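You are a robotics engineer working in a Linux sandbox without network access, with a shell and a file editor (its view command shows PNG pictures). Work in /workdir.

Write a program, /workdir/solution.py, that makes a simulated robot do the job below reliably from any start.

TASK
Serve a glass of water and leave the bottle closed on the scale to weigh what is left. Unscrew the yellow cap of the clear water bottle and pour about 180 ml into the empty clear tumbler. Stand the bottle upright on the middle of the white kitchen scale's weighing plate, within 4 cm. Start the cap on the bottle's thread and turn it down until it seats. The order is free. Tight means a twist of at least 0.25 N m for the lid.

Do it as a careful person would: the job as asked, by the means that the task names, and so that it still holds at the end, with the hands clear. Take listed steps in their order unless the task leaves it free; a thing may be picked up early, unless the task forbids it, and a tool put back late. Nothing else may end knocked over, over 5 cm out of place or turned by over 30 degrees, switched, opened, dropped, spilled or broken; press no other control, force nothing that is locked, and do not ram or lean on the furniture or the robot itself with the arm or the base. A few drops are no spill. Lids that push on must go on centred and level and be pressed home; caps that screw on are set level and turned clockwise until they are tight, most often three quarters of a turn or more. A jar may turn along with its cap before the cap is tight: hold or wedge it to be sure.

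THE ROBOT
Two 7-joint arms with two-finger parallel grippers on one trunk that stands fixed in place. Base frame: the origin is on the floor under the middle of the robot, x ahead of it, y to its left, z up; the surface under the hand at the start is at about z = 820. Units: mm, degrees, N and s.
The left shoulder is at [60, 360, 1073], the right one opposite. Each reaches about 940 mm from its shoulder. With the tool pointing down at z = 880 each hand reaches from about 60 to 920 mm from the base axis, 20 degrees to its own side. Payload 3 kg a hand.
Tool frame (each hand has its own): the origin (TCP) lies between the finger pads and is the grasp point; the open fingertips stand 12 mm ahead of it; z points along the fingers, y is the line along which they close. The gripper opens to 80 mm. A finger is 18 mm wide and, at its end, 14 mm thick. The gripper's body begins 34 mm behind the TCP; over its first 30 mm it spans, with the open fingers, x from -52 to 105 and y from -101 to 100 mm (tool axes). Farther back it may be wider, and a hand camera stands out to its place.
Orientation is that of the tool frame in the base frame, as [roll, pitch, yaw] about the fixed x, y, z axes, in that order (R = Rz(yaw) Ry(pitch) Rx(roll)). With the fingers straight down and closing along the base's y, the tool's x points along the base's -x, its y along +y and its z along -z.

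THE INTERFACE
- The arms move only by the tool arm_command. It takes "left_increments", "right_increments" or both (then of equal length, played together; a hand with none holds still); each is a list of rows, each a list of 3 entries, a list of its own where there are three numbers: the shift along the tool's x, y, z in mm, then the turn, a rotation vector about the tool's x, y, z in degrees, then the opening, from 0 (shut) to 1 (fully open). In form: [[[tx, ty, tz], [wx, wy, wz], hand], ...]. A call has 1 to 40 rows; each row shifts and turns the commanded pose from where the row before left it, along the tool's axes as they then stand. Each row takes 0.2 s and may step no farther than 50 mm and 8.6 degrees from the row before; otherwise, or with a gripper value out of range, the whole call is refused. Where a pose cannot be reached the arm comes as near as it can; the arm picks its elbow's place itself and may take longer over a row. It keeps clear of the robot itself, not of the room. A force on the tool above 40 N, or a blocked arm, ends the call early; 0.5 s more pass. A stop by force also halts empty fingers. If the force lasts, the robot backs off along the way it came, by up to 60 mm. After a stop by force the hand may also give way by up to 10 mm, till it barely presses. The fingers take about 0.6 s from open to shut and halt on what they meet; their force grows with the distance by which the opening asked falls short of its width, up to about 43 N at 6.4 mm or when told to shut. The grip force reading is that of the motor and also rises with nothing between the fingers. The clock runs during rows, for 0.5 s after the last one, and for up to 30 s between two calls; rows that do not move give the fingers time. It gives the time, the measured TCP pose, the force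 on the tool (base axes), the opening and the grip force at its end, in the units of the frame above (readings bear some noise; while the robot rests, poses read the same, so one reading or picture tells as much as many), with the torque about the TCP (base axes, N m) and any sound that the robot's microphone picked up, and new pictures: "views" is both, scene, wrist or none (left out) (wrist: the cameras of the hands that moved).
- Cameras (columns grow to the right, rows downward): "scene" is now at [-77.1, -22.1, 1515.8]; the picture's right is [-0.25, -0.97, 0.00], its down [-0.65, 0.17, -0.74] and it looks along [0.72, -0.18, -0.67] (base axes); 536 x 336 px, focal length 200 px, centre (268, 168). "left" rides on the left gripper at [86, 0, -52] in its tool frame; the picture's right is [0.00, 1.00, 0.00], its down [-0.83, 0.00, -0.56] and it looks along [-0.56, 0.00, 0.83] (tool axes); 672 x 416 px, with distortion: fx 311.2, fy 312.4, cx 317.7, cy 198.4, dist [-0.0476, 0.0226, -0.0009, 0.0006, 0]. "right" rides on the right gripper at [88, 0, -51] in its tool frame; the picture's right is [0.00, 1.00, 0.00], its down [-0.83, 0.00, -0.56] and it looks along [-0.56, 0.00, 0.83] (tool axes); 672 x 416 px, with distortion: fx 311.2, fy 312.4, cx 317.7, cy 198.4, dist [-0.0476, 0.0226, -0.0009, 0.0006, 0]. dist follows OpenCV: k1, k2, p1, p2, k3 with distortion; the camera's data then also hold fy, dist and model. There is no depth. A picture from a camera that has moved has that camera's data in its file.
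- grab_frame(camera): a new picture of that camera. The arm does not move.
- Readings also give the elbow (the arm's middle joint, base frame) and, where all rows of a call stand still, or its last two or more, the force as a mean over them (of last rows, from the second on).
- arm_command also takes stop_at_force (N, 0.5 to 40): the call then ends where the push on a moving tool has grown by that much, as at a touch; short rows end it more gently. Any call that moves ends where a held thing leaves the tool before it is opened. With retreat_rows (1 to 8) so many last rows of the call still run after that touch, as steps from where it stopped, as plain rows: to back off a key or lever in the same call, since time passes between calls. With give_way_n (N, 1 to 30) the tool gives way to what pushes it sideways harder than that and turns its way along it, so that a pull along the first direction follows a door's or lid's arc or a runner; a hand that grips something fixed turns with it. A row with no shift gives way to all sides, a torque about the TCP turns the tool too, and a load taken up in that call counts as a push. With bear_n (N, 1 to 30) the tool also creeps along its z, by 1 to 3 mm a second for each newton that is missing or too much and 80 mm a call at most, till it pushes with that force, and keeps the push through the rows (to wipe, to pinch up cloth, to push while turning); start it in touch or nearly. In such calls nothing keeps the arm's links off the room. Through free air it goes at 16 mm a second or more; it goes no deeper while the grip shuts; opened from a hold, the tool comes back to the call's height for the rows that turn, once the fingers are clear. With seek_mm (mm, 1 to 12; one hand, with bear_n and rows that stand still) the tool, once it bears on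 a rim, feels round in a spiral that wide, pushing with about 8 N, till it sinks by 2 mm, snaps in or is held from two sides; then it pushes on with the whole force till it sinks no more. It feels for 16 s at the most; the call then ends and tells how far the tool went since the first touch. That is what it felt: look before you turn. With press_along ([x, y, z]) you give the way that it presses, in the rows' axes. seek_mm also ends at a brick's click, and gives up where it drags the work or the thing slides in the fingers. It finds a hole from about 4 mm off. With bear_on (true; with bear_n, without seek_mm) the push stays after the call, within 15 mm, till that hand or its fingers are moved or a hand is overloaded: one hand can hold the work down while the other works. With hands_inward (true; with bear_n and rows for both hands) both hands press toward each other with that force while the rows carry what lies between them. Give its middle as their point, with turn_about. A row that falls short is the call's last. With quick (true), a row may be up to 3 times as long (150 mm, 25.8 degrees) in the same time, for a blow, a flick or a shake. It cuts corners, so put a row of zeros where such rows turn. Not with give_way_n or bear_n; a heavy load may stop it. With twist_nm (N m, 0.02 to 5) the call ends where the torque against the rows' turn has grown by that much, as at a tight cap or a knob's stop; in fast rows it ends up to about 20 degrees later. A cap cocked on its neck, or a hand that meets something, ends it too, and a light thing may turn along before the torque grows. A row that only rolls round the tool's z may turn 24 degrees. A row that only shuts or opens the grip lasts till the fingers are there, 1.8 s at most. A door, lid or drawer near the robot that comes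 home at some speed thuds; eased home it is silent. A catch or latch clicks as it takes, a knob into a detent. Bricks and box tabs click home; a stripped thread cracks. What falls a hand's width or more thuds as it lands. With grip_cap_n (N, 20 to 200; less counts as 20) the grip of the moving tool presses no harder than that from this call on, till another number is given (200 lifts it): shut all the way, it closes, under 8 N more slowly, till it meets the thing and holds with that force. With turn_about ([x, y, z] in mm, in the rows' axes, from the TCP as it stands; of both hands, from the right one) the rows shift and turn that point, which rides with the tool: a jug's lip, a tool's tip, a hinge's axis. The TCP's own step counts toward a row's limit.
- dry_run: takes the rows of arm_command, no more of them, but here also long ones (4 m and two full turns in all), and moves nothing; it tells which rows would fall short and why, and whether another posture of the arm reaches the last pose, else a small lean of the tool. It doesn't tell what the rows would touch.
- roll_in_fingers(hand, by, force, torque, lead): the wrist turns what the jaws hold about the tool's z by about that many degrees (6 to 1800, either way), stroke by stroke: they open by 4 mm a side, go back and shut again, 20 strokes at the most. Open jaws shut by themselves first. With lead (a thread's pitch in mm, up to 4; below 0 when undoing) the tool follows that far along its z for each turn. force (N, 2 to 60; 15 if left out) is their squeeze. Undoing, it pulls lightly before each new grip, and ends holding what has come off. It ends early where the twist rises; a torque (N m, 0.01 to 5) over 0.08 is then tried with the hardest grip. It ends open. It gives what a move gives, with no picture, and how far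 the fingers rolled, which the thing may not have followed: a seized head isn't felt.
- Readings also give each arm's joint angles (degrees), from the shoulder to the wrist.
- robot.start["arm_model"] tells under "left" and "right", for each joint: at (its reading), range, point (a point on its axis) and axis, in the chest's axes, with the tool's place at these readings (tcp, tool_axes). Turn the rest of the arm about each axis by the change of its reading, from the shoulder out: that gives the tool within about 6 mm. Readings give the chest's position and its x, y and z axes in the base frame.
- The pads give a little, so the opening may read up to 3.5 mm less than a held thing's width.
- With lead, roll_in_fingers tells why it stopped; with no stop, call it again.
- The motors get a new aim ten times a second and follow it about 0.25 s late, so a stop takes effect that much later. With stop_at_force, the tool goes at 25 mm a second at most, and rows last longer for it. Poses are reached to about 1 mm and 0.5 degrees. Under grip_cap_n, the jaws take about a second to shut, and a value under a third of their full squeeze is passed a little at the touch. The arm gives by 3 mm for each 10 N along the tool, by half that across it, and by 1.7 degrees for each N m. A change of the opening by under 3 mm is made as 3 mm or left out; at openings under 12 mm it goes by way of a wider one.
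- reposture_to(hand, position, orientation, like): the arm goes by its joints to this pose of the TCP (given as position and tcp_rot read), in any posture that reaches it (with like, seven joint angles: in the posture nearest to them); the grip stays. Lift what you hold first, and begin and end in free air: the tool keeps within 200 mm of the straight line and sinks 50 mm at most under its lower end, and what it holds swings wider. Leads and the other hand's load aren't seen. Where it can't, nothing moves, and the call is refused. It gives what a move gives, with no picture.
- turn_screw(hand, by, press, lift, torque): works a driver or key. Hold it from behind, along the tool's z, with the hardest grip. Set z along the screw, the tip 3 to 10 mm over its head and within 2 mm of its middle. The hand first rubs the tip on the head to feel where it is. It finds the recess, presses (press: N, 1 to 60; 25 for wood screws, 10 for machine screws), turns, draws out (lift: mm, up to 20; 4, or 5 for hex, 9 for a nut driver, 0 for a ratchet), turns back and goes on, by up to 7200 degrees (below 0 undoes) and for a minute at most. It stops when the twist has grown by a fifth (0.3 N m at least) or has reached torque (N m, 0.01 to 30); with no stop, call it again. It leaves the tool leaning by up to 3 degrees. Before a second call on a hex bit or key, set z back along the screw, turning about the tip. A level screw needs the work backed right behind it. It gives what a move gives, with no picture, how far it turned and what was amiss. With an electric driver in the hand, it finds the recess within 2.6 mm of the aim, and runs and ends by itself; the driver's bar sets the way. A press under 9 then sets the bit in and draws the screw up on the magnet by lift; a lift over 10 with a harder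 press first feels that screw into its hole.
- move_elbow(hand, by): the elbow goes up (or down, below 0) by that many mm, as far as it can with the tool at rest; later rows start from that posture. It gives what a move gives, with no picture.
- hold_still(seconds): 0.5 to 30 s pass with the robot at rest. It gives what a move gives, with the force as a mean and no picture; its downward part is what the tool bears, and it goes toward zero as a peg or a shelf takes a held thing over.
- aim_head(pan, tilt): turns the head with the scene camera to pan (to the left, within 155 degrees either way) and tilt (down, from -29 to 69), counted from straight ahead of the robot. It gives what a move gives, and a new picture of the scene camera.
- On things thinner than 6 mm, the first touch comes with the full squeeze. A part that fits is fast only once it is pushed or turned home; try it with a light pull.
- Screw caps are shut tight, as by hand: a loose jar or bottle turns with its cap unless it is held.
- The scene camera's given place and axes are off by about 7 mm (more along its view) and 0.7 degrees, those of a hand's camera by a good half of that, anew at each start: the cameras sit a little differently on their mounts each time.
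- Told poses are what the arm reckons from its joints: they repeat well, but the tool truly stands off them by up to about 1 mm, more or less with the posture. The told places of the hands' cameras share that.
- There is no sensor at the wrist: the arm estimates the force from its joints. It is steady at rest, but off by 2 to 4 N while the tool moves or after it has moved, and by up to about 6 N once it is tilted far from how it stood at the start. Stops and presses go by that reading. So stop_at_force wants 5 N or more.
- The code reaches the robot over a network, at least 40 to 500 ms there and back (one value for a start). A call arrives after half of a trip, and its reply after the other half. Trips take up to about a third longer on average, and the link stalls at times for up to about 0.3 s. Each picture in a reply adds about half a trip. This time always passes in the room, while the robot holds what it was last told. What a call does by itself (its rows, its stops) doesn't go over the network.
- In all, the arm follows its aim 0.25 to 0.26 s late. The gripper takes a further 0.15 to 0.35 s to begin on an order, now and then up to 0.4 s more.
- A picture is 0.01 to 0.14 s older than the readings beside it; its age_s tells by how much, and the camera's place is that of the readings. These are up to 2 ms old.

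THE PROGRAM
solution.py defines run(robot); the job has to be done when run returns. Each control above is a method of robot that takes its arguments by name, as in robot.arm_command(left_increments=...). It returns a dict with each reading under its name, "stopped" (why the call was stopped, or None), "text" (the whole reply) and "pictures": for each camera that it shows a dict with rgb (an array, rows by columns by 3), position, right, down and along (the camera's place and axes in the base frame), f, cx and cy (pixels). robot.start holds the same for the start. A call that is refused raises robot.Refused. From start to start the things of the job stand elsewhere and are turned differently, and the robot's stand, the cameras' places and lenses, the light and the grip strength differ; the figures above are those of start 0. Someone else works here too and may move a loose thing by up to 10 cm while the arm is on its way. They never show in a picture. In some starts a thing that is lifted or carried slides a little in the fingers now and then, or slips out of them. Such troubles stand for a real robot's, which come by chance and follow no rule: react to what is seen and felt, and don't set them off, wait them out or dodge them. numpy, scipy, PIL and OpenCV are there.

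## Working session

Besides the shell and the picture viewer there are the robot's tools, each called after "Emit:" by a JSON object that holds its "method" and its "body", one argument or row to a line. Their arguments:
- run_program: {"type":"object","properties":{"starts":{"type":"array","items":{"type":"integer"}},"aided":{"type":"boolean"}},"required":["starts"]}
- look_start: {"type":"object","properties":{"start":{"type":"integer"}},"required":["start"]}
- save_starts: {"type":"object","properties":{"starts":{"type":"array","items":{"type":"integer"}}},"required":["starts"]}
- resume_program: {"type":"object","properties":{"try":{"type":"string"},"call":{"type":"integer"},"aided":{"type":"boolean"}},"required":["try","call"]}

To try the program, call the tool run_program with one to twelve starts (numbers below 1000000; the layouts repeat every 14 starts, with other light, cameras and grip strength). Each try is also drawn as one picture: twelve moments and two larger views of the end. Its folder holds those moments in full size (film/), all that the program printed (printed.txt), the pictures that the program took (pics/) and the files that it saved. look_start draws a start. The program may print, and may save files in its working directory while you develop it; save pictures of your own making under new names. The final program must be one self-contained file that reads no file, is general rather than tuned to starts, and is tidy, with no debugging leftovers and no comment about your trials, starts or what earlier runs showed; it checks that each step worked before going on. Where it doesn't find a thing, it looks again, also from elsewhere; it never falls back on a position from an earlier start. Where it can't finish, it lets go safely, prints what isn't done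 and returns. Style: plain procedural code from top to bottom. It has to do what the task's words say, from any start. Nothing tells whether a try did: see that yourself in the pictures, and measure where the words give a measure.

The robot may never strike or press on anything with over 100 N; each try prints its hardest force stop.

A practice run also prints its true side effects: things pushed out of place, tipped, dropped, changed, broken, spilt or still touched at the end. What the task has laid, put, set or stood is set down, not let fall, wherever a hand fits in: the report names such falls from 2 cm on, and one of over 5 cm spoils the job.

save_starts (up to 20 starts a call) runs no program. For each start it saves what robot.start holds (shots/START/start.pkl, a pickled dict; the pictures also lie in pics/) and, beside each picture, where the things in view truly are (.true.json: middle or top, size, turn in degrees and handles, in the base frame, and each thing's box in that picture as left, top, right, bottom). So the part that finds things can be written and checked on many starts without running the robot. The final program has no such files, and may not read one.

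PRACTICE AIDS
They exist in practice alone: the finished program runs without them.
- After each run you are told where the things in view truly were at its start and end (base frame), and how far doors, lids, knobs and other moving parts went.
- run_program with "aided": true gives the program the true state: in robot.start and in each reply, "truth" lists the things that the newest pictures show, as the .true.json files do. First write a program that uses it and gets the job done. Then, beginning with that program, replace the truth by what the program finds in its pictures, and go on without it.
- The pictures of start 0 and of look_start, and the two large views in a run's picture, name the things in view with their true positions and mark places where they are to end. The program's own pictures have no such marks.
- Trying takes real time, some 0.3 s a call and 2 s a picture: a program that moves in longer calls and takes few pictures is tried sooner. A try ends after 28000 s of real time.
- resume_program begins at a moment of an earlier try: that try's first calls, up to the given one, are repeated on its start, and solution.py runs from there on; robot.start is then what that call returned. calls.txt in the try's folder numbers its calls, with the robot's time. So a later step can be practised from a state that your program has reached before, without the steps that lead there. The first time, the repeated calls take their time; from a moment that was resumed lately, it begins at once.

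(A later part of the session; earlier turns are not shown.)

View /workdir/m0.png

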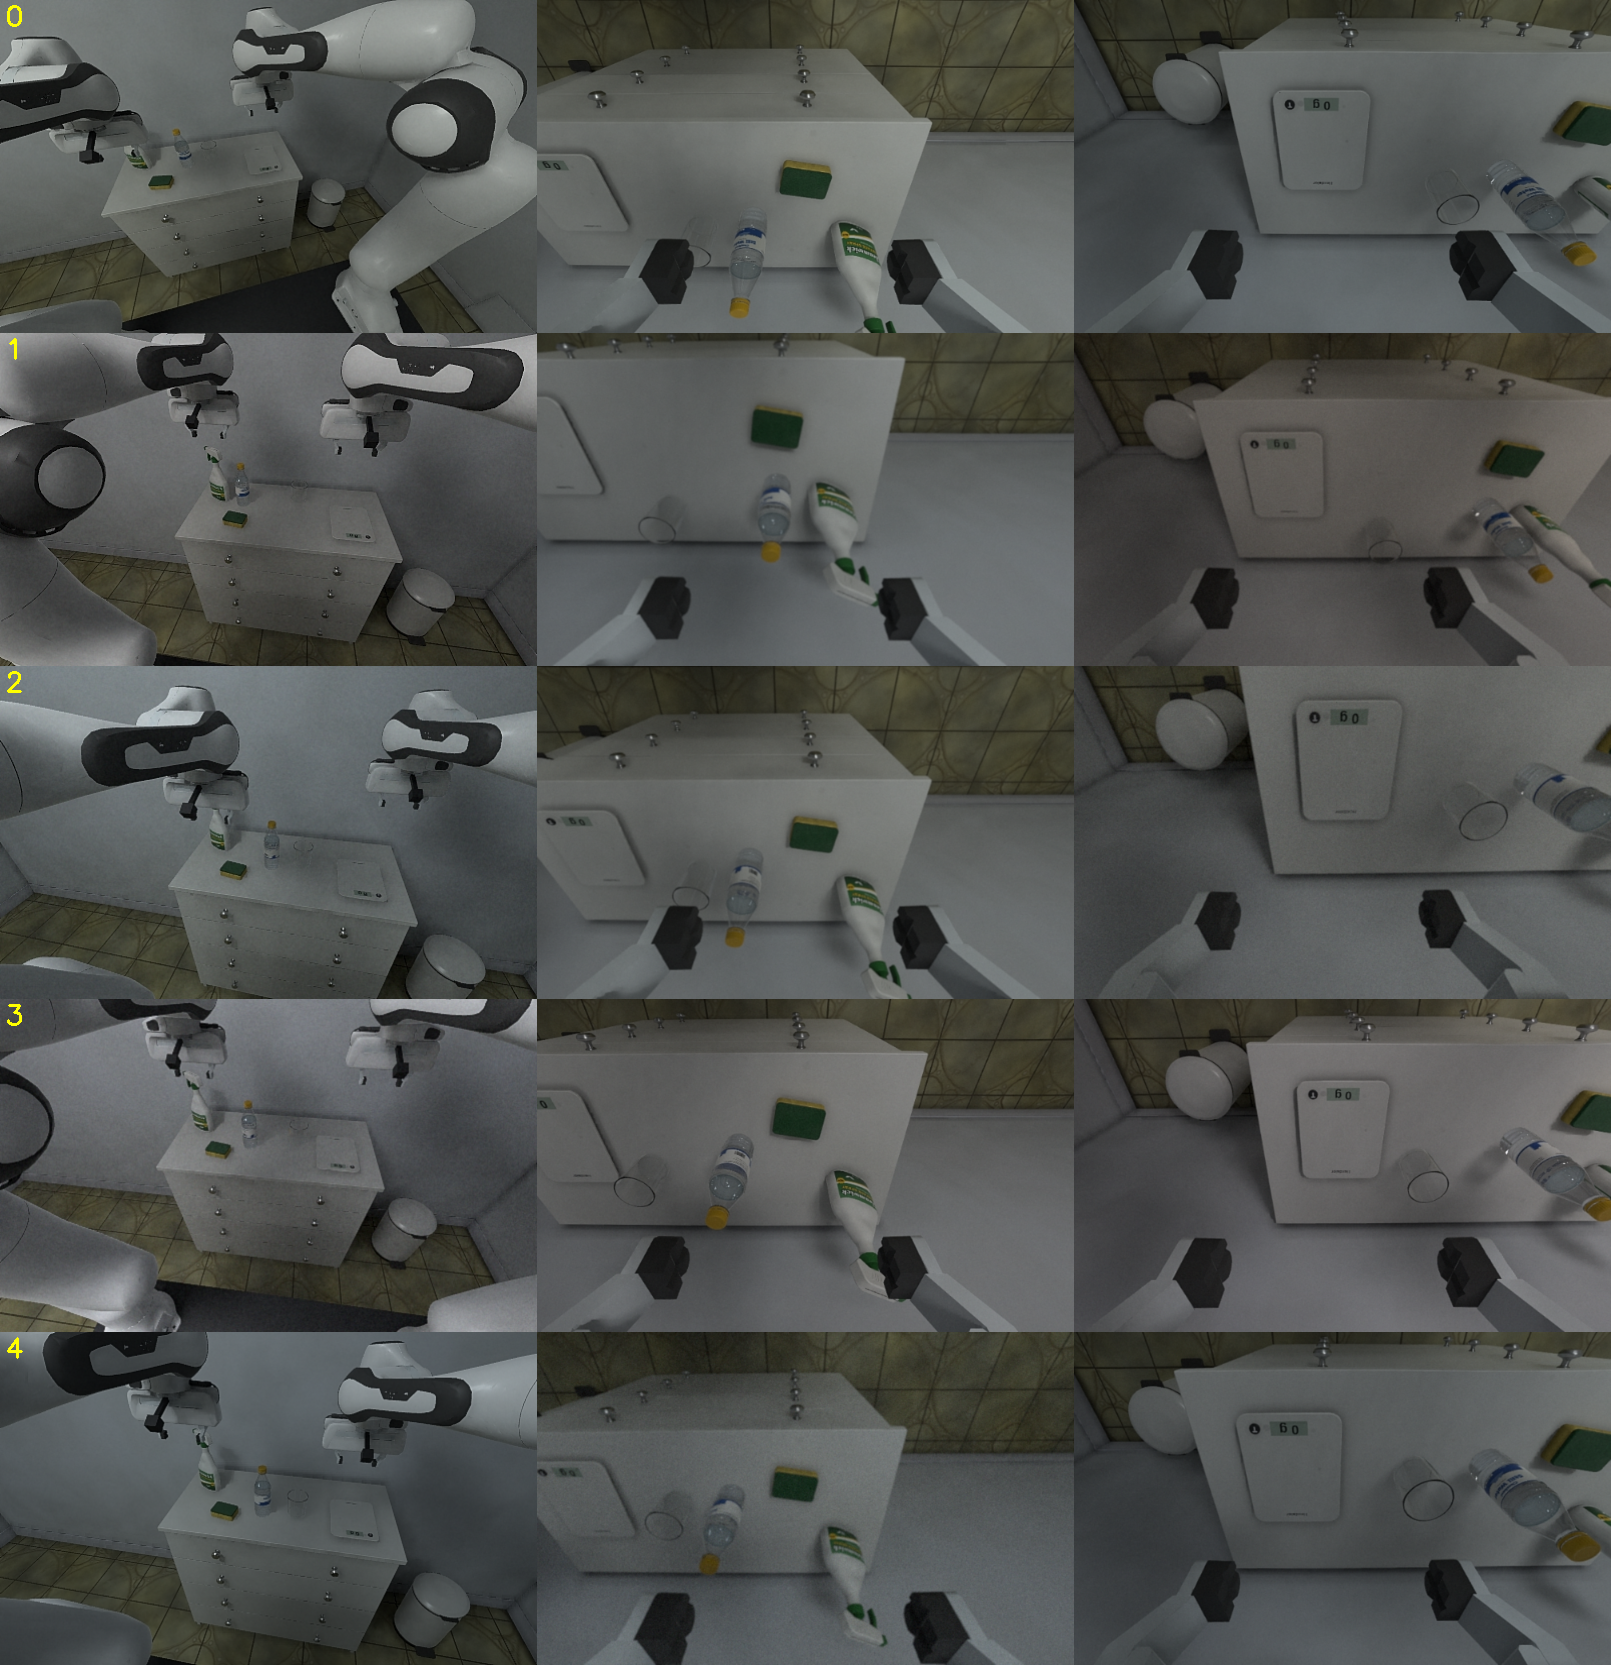

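View /workdir/m1.png

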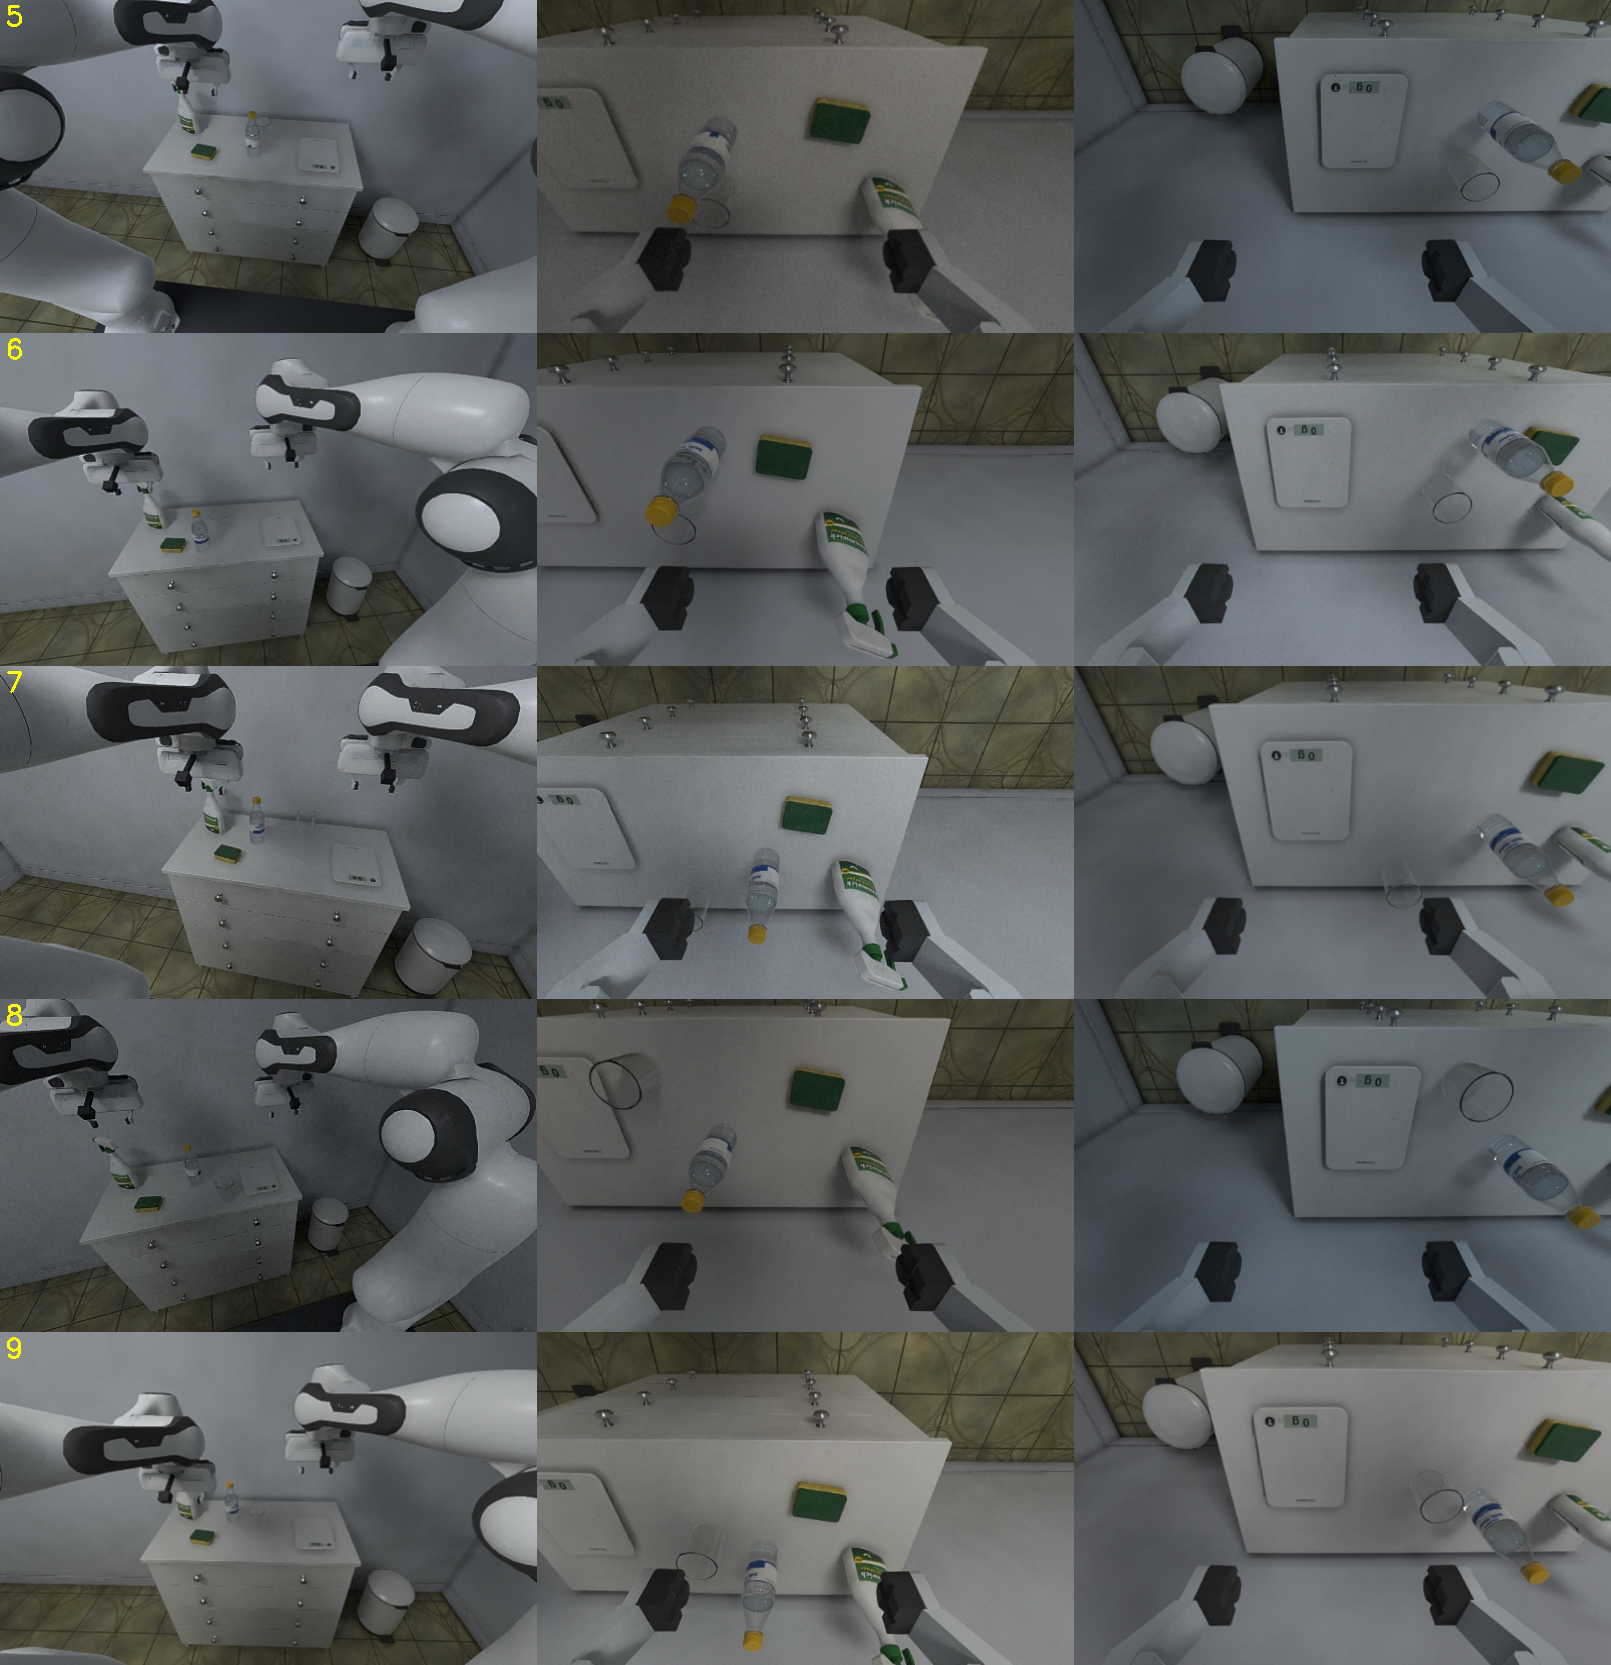

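View /workdir/m2.png

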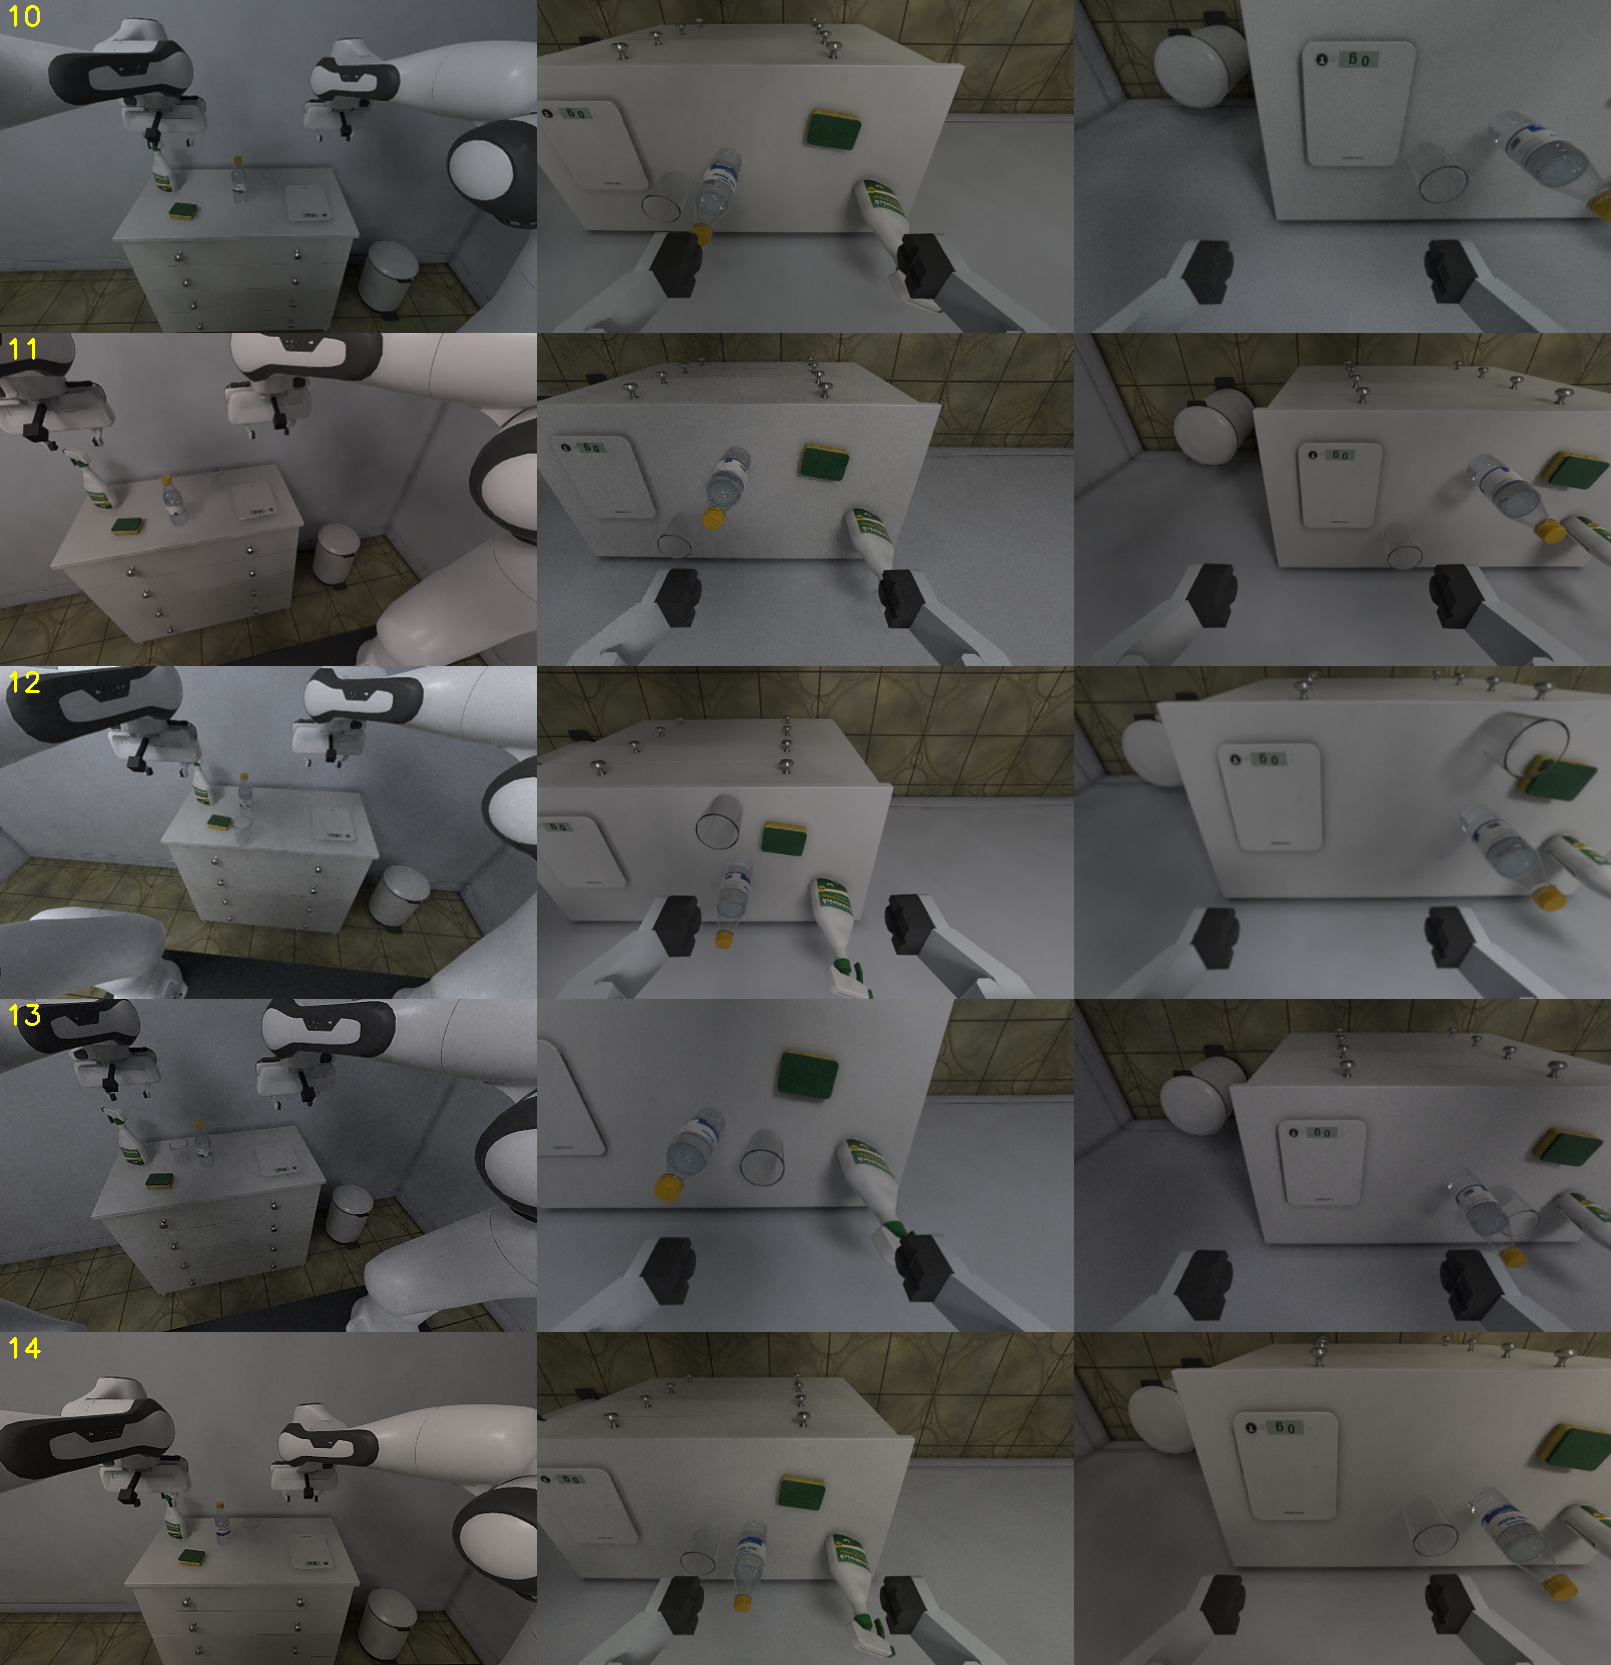

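```bash
mkdir -p /workdir/dev; cd /workdir/dev; cat > kin.py <<'E'
import numpy as np
from scipy.spatial.transform import Rotation as Rot

def rot(axis, deg):
    return Rot.from_rotvec(np.radians(deg)*np.asarray(axis,float)).as_matrix()

def arm_of(start, hand):
    m = start['arm_model'][hand]
    A = np.array(start['chest axes'],float).T
    o = np.array(start['chest position'],float)
    ax = np.array(m['axis'])@A.T
    ax /= np.linalg.norm(ax,axis=1)[:,None]
    return dict(at=np.array(m['at']), range=np.array(m['range']), point=np.array(m['point'])@A.T+o, axis=ax,
                tcp=A@np.array(m['tcp'])+o, tool=Rot.from_matrix(A@np.array(m['tool_axes']).T).as_matrix())

def fk(arm, q):
    q=np.atleast_2d(q); n=len(q)
    R=np.tile(np.eye(3),(n,1,1)); t=np.zeros((n,3)); P=[];A=[]
    for j in range(7):
        a=arm['axis'][j]; p=arm['point'][j]
        P.append(R@p+t); A.append(R@a)
        K=np.cross(np.eye(3),a); th=np.radians(q[:,j]-arm['at'][j])[:,None,None]
        Rj=np.eye(3)+np.sin(th)*K+(1-np.cos(th))*(K@K)
        R=R@Rj; t=P[-1]-R@p
    return R@arm['tcp']+t, R@arm['tool'], np.stack(P,1), np.stack(A,1)

def ik(arm, pos, R, q, iters=60, margin=0):
    q=np.array(np.atleast_2d(q),float)
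    lo=arm['range'][:,0]+margin; hi=arm['range'][:,1]-margin
    for _ in range(iters):
        p,T,P,A=fk(arm,q)
        e=np.concatenate([(pos-p)/300, Rot.from_matrix(R@T.transpose(0,2,1)).as_rotvec()],1)
        J=np.concatenate([np.cross(A,p[:,None]-P)/300,A],2)
        d=(J@np.linalg.solve(J.transpose(0,2,1)@J+1e-3*np.eye(6),e[...,None]))[...,0]
        d/=np.maximum(1,np.abs(d).max(1,keepdims=True)/0.4)
        q=np.clip(q+np.degrees(d),lo,hi)
    return q, np.linalg.norm(e,axis=1)*300

def side(az, pitch=0, up=1):
    z=np.array([np.cos(np.radians(az))*np.cos(np.radians(pitch)),np.sin(np.radians(az))*np.cos(np.radians(pitch)),-np.sin(np.radians(pitch))])
    y=np.cross(z,[0,0,up]); y/=np.linalg.norm(y)
    return np.column_stack([np.cross(y,z),y,z])
E
cat > t1.py <<'E'
from kin import *
import pickle
np.set_printoptions(precision=0,suppress=True,linewidth=200)
s=pickle.load(open('../shots/0/start.pkl','rb'))
L=arm_of(s,'left')
s2=pickle.load(open('../shots/1/start.pkl','rb'))
print(fk(L,s2['left_joint angles'])[0],s2['left_position'])
rng=np.random.default_rng(0)
for pos,az in [((799,206,925),-10),((799,206,925),20),((799,206,925),-40),((654,185,925),-15),((654,185,925),15),((654,185,925),-45),((747,-180,943),-38),((747,-230,943),-40),((747,-180,943),-55)]:
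    q0=rng.uniform(L['range'][:,0],L['range'][:,1],(400,7)); q0[:,0]*=.5;q0[:,1]=abs(q0[:,1])
    q,e=ik(L,np.array(pos),side(az,5),q0)
    q=q[e<1]
    p,T,P,A=fk(L,q)
    m=np.minimum(q-L['range'][:,0],L['range'][:,1]-q).min(1)
    k=(P[:,4,2]>pos[2]-10)&(P[:,3,2]>pos[2]+40)&(q[:,1]>0)&(m>5)
    q=q[k];P=P[k];m=m[k]
    o=np.argsort(q[:,6])
    print(pos,az,len(q))
    last=None
    for i in o:
        if last is None or np.abs(q[i]-last).max()>25:
            print('   ',q[i],'elbow',P[i,3],'wrist',P[i,4],int(m[i])); last=q[i]
E
python3 t1.py | cut -c1-150 | head -120
```

```text
[[ 598.  296. 1257.]] [598.3, 295.9, 1257.3]
(799, 206, 925) -10 0
(799, 206, 925) 20 68
    [ -31.   61.   59.  107. -158.   79.  -55.] elbow [ 351.  455. 1186.] wrist [585. 205. 993.] 5
    [  -7.   43.   30.  104. -141.   67.  -38.] elbow [ 331.  354. 1255.] wrist [ 592.  189. 1012.] 22
    [  16.   39.    4.  103. -132.   58.  -29.] elbow [ 311.  284. 1268.] wrist [ 597.  178. 1019.] 31
    [  40.   42.  -25.  101. -124.   47.  -21.] elbow [ 288.  215. 1257.] wrist [ 601.  167. 1025.] 40
    [  59.   54.  -50.   98. -115.   33.  -12.] elbow [ 261.  147. 1217.] wrist [ 606.  155. 1029.] 45
    [ 73.  81. -78.  95. -99.   8.   1.] elbow [ 231.   84. 1105.] wrist [ 613.  137. 1031.] 18
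(799, 206, 925) -40 80
    [-50.  93.  86.  89. 117.  -1. -29.] elbow [ 327.  548. 1053.] wrist [ 674.  367. 1020.] 6
    [-45.  67.  65.  96. 117.  20.  -4.] elbow [ 330.  521. 1164.] wrist [ 651.  338. 1030.] 31
    [-28.  47.  40. 100. 125.  38.  11.] elbow [ 328.  443. 1240.] wrist [ 636.  321. 1029.] 38
    [ -5.  39.  12. 102. 133.  50.  22.] elbow [ 322.  364. 1268.] wrist [ 625.  309. 1024.] 30
    [ 19.  39. -15. 104. 140.  59.  31.] elbow [ 314.  296. 1268.] wrist [ 617.  300. 1018.] 23
    [ 42.  47. -42. 106. 150.  68.  42.] elbow [ 300.  217. 1242.] wrist [ 607.  289. 1008.] 13
(654, 185, 925) -15 0
(654, 185, 925) 15 97
    [ -42.   54.   67.  136. -159.   91.  -50.] elbow [ 315.  488. 1232.] wrist [ 442.  198. 1000.] 5
    [ -17.   30.   43.  133. -142.   78.  -30.] elbow [ 278.  366. 1317.] wrist [ 450.  176. 1018.] 21
    [   9.   24.   18.  132. -136.   71.  -23.] elbow [ 252.  305. 1332.] wrist [ 453.  167. 1024.] 27
    [  37.   23.  -11.  131. -132.   63.  -17.] elbow [ 227.  252. 1332.] wrist [ 455.  158. 1027.] 32
    [  69.   31.  -43.  129. -127.   52.   -8.] elbow [ 190.  182. 1314.] wrist [ 459.  146. 1030.] 37
    [  92.   56.  -68.  125. -121.   30.    8.] elbow [ 128.   80. 1227.] wrist [ 465.  121. 1030.] 43
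    [  99.   86.  -81.  118. -127.    7.   38.] elbow [  91.   35. 1082.] wrist [ 475.   81. 1012.] 13
(654, 185, 925) -45 110
    [-67.  94.  80. 116. 147.   5. -65.] elbow [ 256.  619. 1038.] wrist [567. 385. 980.] 5
    [-66.  79.  78. 121. 131.  14. -36.] elbow [ 263.  612. 1116.] wrist [ 549.  363. 1014.] 19
    [-58.  53.  67. 126. 127.  33. -12.] elbow [ 269.  551. 1236.] wrist [ 526.  338. 1029.] 37
    [-33.  29.  40. 130. 132.  53.   7.] elbow [ 264.  428. 1319.] wrist [ 506.  318. 1030.] 32
    [ -7.  23.  14. 131. 135.  62.  14.] elbow [ 257.  365. 1333.] wrist [ 498.  310. 1028.] 28
    [ 18.  22. -11. 132. 139.  68.  20.] elbow [ 250.  314. 1335.] wrist [ 492.  304. 1025.] 25
    [ 44.  27. -36. 133. 144.  74.  27.] elbow [ 240.  257. 1325.] wrist [ 485.  298. 1021.] 20
    [ 69.  43. -61. 135. 155.  84.  41.] elbow [ 214.  155. 1275.] wrist [ 471.  286. 1009.] 9
(747, -180, 943) -38 0
(747, -230, 943) -40 0
(747, -180, 943) -55 74
    [  2.  91.  86.  53. 117.  -1. -25.] elbow [ 374.  269. 1063.] wrist [ 663.    5. 1040.] 8
    [  5.  74.  60.  60. 125.  12.  -5.] elbow [ 369.  263. 1118.] wrist [ 640.  -13. 1048.] 24
    [ 16.  61.  33.  65. 135.  23.  11.] elbow [ 345.  229. 1164.] wrist [ 619.  -27. 1047.] 29
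    [ 33.  56.   6.  68. 144.  32.  25.] elbow [ 314.  187. 1184.] wrist [ 602.  -38. 1040.] 20
    [ 50.  57. -20.  71. 152.  39.  38.] elbow [ 279.  143. 1181.] wrist [ 588.  -47. 1030.] 11
```

```bash
cd /workdir; python3 -c "
import pickle,cv2,numpy as np
ims=[]
for i,c,b in [(6,'left',(100,90,280,290)),(4,'right',(470,120,672,310)),(9,'left',(190,230,370,410)),(7,'scene',(230,120,330,190))]:
    im=pickle.load(open(f'shots/{i}/start.pkl','rb'))['pictures'][c]['rgb'][b[1]:b[3],b[0]:b[2]]
    im=cv2.resize(im,None,fx=600/im.shape[0],fy=600/im.shape[0],interpolation=cv2.INTER_CUBIC)
    ims.append(np.clip(im*(200/np.percentile(im,95)),0,255).astype(np.uint8)[:600,:600])
ims=[cv2.copyMakeBorder(i,0,600-i.shape[0],0,600-i.shape[1],0) for i in ims]
cv2.imwrite('z.png',np.vstack([np.hstack(ims[:2]),np.hstack(ims[2:])])[...,::-1])
"
```

```text
(no output)
```

View /workdir/z.png

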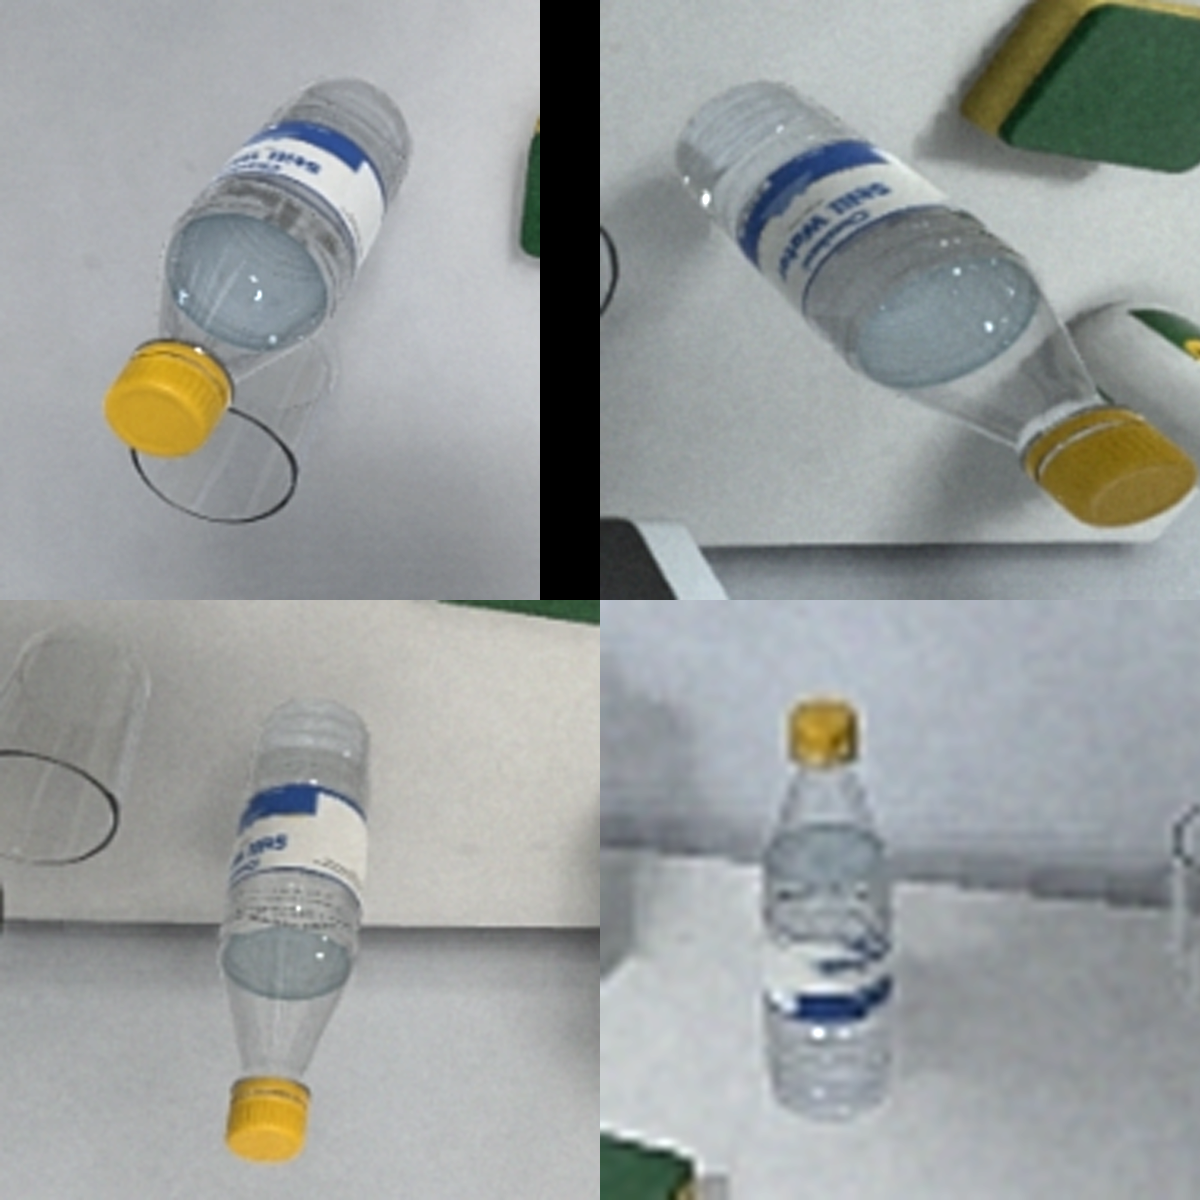

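```bash
cd /workdir/dev; cat > lib0.py <<'E'
import pickle
np.set_printoptions(precision=1,suppress=True,linewidth=200)
S={}
def note(r,tag=''):
    S['r']=r
    if 'truth' in r:
        t=r['truth']; t=t.get('things',t) if isinstance(t,dict) else t
        for o in t: S.setdefault('T',{})[o['name']]=o
    if tag:
        print('##',tag,'t',r['t'],'stopped',r['stopped'])
        for h in S.get('show',['left','right']):
            print('   ',h,r[h+'_position'],r[h+'_tcp_rot'],'F',r[h+'_contact_force'],'M',r[h+'_ft_torque'],'w',r[h+'_gripper_width'],r[h+'_gripper_force'],'q',r[h+'_joint angles'])
        ex=[l for l in r['text'].split('\n') if not l.startswith(('left_','right_','t:','chest','head'))]
        if ex: print('    TEXT',ex)
    return r
def pose(h):
    r=S['r']; return np.array(r[h+'_position']),Rot.from_euler('xyz',r[h+'_tcp_rot'],degrees=True).as_matrix()
def rows_to(p,R,path,grip,step=30,turn=6):
    rows=[]
    for p1,R1 in path:
        p1=np.array(p1,float)
        w=Rot.from_matrix(R.T@R1).as_rotvec(degrees=True)
        n=max(1,int(np.ceil(max(np.linalg.norm(p1-p)/step,np.linalg.norm(w)/turn))))
        d=(p1-p)/n
        for i in range(n):
            rows.append([(R.T@d).tolist(),(w/n).tolist(),grip]); R=R@Rot.from_rotvec(w/n,degrees=True).as_matrix()
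        p=p1
    return rows
def go(robot,h,path,grip,step=30,turn=6,tag='go',**kw):
    rows=rows_to(*pose(h),path,grip,step,turn)
    while rows:
        r=note(robot.arm_command(**{h+'_increments':rows[:40]},**kw),tag); rows=rows[40:]
        if r['stopped']: break
    return r
def grip(robot,h,g,n=5,tag='grip',**kw):
    return note(robot.arm_command(**{h+'_increments':[[[0,0,0],[0,0,0],g]]*n},**kw),tag)
def down(az):
    return rot([0,0,1],az)@np.diag([-1.,1,-1])
def look(cam,target,az=None):
    """tool pose with the camera at cam looking at target"""
    a=np.array(target,float)-cam; a/=np.linalg.norm(a)
    h=np.array([a[0],a[1],0]) if az is None else np.array([np.cos(np.radians(az)),np.sin(np.radians(az)),0])
    r=np.cross([0,0,1],h); r-=a*(a@r); r/=np.linalg.norm(r)
    C=np.column_stack([r,np.cross(a,r),a])
    Ct=np.array([[0,1,0],[-.827,0,-.562],[-.562,0,.827]]).T
    R=Rot.from_matrix(C@Ct.T).as_matrix()
    return np.array(cam)-R@[87,0,-51.5],R
def eul(R): return Rot.from_matrix(R).as_euler('xyz',degrees=True).tolist()
def shot(robot,c,name):
    r=robot.grab_frame(camera=c); pickle.dump(r['pictures'][c],open(name+'.pkl','wb')); return r
E
cat > e1.py <<'E'
def run(robot):
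    note(robot.start,'start')
    T=S['T']; b=np.array(T['water bottle']['centre']); pan=np.array(T['kitchen scale pan']['top'])
    L=arm_of(robot.start,'left')
    R=side(20,5); g=np.array([b[0],b[1],925])-R[:,2]*4
    pre=g-R[:,2]*120
    hi=pre+[0,0,170]
    q,e=ik(L,hi,R,[16,39,4,103,-132,58,-29]); print(q,e)
    note(robot.reposture_to(hand='left',position=hi.tolist(),orientation=eul(R),like=q[0].tolist()),'repost')
    go(robot,'left',[(pre,R)],1)
    shot(robot,'left','a_left'); shot(robot,'scene','a_scene')
    go(robot,'right',[look([640,-120,1100],[760,200,930])],1)
    shot(robot,'right','a_right')
    go(robot,'left',[(g,R)],1,step=15)
    shot(robot,'right','b_right')
    grip(robot,'left',0,8)
    shot(robot,'right','c_right'); shot(robot,'left','c_left')
    print(S['T']['water bottle'])
    note(robot.hold_still(seconds=1),'still')
    go(robot,'left',[(g+[0,0,30],R)],0,step=10)
    note(robot.hold_still(seconds=1),'still')
    go(robot,'left',[(g+[0,0,120],R)],0,step=20)
    note(robot.hold_still(seconds=1),'still')
    note(shot(robot,'right','d_right')); print(S['T']['water bottle'])
    go(robot,'right',[([600,-420,1200],down(0))],1)
    R2=side(-15,5); g2=pan+[0,0,105]-R2[:,2]*4
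    go(robot,'left',[(g2+[0,0,100],R2)],0)
    go(robot,'left',[(g2+[0,0,15],R2)],0)
    go(robot,'left',[(g2+[0,0,-5],R2)],0,step=4,stop_at_force=6)
    note(shot(robot,'right','e_right')); print(S['T']['water bottle'])
    shot(robot,'scene','e_scene')
    grip(robot,'left',1)
    note(shot(robot,'right','f_right')); print(S['T']['water bottle'])
E
cat kin.py lib0.py e1.py > ../solution.py
```

```text
(no output)
```

Emit:
{"method": "run_program", "body": {
  "starts": [0],
  "aided": true
}}

```text
start 0: the program crashed; ended at 26 s after 17 calls; force stops 0; side effects: water is still touched; picture: runs/002_start0/film.png
truly, at the start (base frame, mm): water bottle middle [799.0, 206.0, 926.0], turned -73.0 degrees; tumbler middle [826.0, 82.0, 866.0], turned 58.0 degrees; kitchen scale pan top [747.0, -180.0, 838.0], turned -90.0 degrees; kitchen scale tare button middle [643.0, -235.0, 839.0], slid to -0.0 (shut 0.0, open 2.0); lid middle [799.0, 206.0, 1030.0], turned -73.0 degrees; kitchen scale middle [729.0, -180.0, 829.0], turned -90.0 degrees; sponge middle [679.0, 320.0, 836.0]
truly, at the end (base frame, mm): water bottle middle [799.0, 207.0, 1046.0], turned -74.0 degrees; tumbler middle [826.0, 82.0, 866.0], turned 58.0 degrees; kitchen scale pan top [747.0, -180.0, 838.0], turned -90.0 degrees; lid middle [801.0, 207.0, 1149.0], turned -74.0 degrees; sponge middle [679.0, 320.0, 836.0]; spray bottle middle [849.0, 440.0, 955.0], turned -120.0 degrees; kitchen scale middle [729.0, -180.0, 829.0], turned -90.0 degrees; top chest drawer middle [718.0, 100.0, 696.0], slid to 0.0 (shut 0.0, open 343.0)
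truly, parts that move: kitchen scale tare button slides from 0 (shut) to 2 (open) mm: -0 at the start, -0 to -0 on the way, -0 at the end; spray bottle trigger turns from 0 (shut) to 20 (open) degrees: -0 at the start, -0 to -0 on the way, -0 at the end; top chest drawer slides from 0 (shut) to 343 (open) mm: 0 at the start, 0 to 0 on the way, 0 at the end; second chest drawer slides from 0 (shut) to 343 (open) mm: 0 at the start, 0 to 0 on the way, 0 at the end
.5] [179.9, 29.2, -110.5] F [-1.4, -2.0, 1.6] M [0.18, -0.31, -0.03] w 80.1 0.0 q [15.2, 16.1, 11.1, 100.8, 24.5, 44.5, -59.0]
## go t 20.1 stopped None
    left [796.4, 205.2, 954.5] [179.3, -84.5, 20.8] F [-0.6, 1.1, -4.2] M [0.32, 0.24, -0.56] w 59.8 43.2 q [16.1, 35.0, 3.0, 104.0, -130.7, 55.2, -31.3]
    right [675.2, -25.4, 1097.3] [179.9, 29.2, -110.5] F [-1.1, -2.2, 1.7] M [0.15, -0.26, 0.0] w 80.1 0.1 q [15.2, 16.1, 11.1, 100.7, 24.5, 44.5, -59.0]
    TEXT ["left joints allow a turn about the tool's z of: [190.0, -180.0]"]
## still t 21.9 stopped None
    left [796.4, 204.9, 954.5] [179.4, -84.5, 20.7] F [-0.8, 1.1, -4.2] M [0.31, 0.24, -0.56] w 59.8 42.8 q [16.2, 35.0, 3.0, 103.9, -130.7, 55.3, -31.2]
    right [675.2, -25.4, 1097.3] [179.9, 29.2, -110.5] F [-1.0, -2.2, 1.8] M [0.16, -0.25, -0.01] w 80.1 0.0 q [15.2, 16.1, 11.1, 100.7, 24.5, 44.5, -59.0]
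## go t 23.7 stopped None
    left [795.2, 204.7, 1044.6] [-178.4, -85.1, 18.3] F [0.7, 0.2, -2.4] M [0.45, 0.5, -0.37] w 59.8 43.0 q [15.8, 25.8, 2.7, 105.3, -126.7, 50.3, -38.4]
    right [675.3, -25.4, 1097.2] [179.9, 29.2, -110.5] F [-1.2, -2.3, 1.5] M [0.17, -0.28, 0.02] w 80.1 0.0 q [15.2, 16.1, 11.1, 100.8, 24.5, 44.5, -59.0]
    TEXT ["left joints allow a turn about the tool's z of: [170.0, -160.0]"]
## still t 25.5 stopped None
    left [795.1, 204.5, 1044.8] [-178.4, -85.1, 18.3] F [0.4, 0.0, -2.1] M [0.44, 0.52, -0.37] w 59.8 42.5 q [15.8, 25.9, 2.7, 105.3, -126.7, 50.4, -38.3]
    right [675.2, -25.4, 1097.3] [179.9, 29.2, -110.5] F [-1.4, -2.3, 1.6] M [0.17, -0.3, 0.01] w 80.1 0.1 q [15.2, 16.1, 11.1, 100.8, 24.5, 44.5, -59.0]
{'name': 'water bottle', 'centre': [799.0, 207.0, 1046.0], 'size': [64.0, 64.0, 213.0], 'yaw': -74.0, 'tilt': 1, 'foot_top_z': [939.0, 1153.0]}
Traceback (most recent call last):
  File "solution.py", line 117, in run
    go(robot,'right',[([600,-420,1200],down(0))],1)
    ~~^^^^^^^^^^^^^^^^^^^^^^^^^^^^^^^^^^^^^^^^^^^^^
  File "solution.py", line 72, in go
    rows=rows_to(*pose(h),path,grip,step,turn)
                  ~~~~^^^
  File "solution.py", line 59, in pose
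    r=S['r']; return np.array(r[h+'_position']),Rot.from_euler('xyz',r[h+'_tcp_rot'],degrees=True).as_matrix()
                              ~^^^^^^^^^^^^^^^
KeyError: 'right_position'
```

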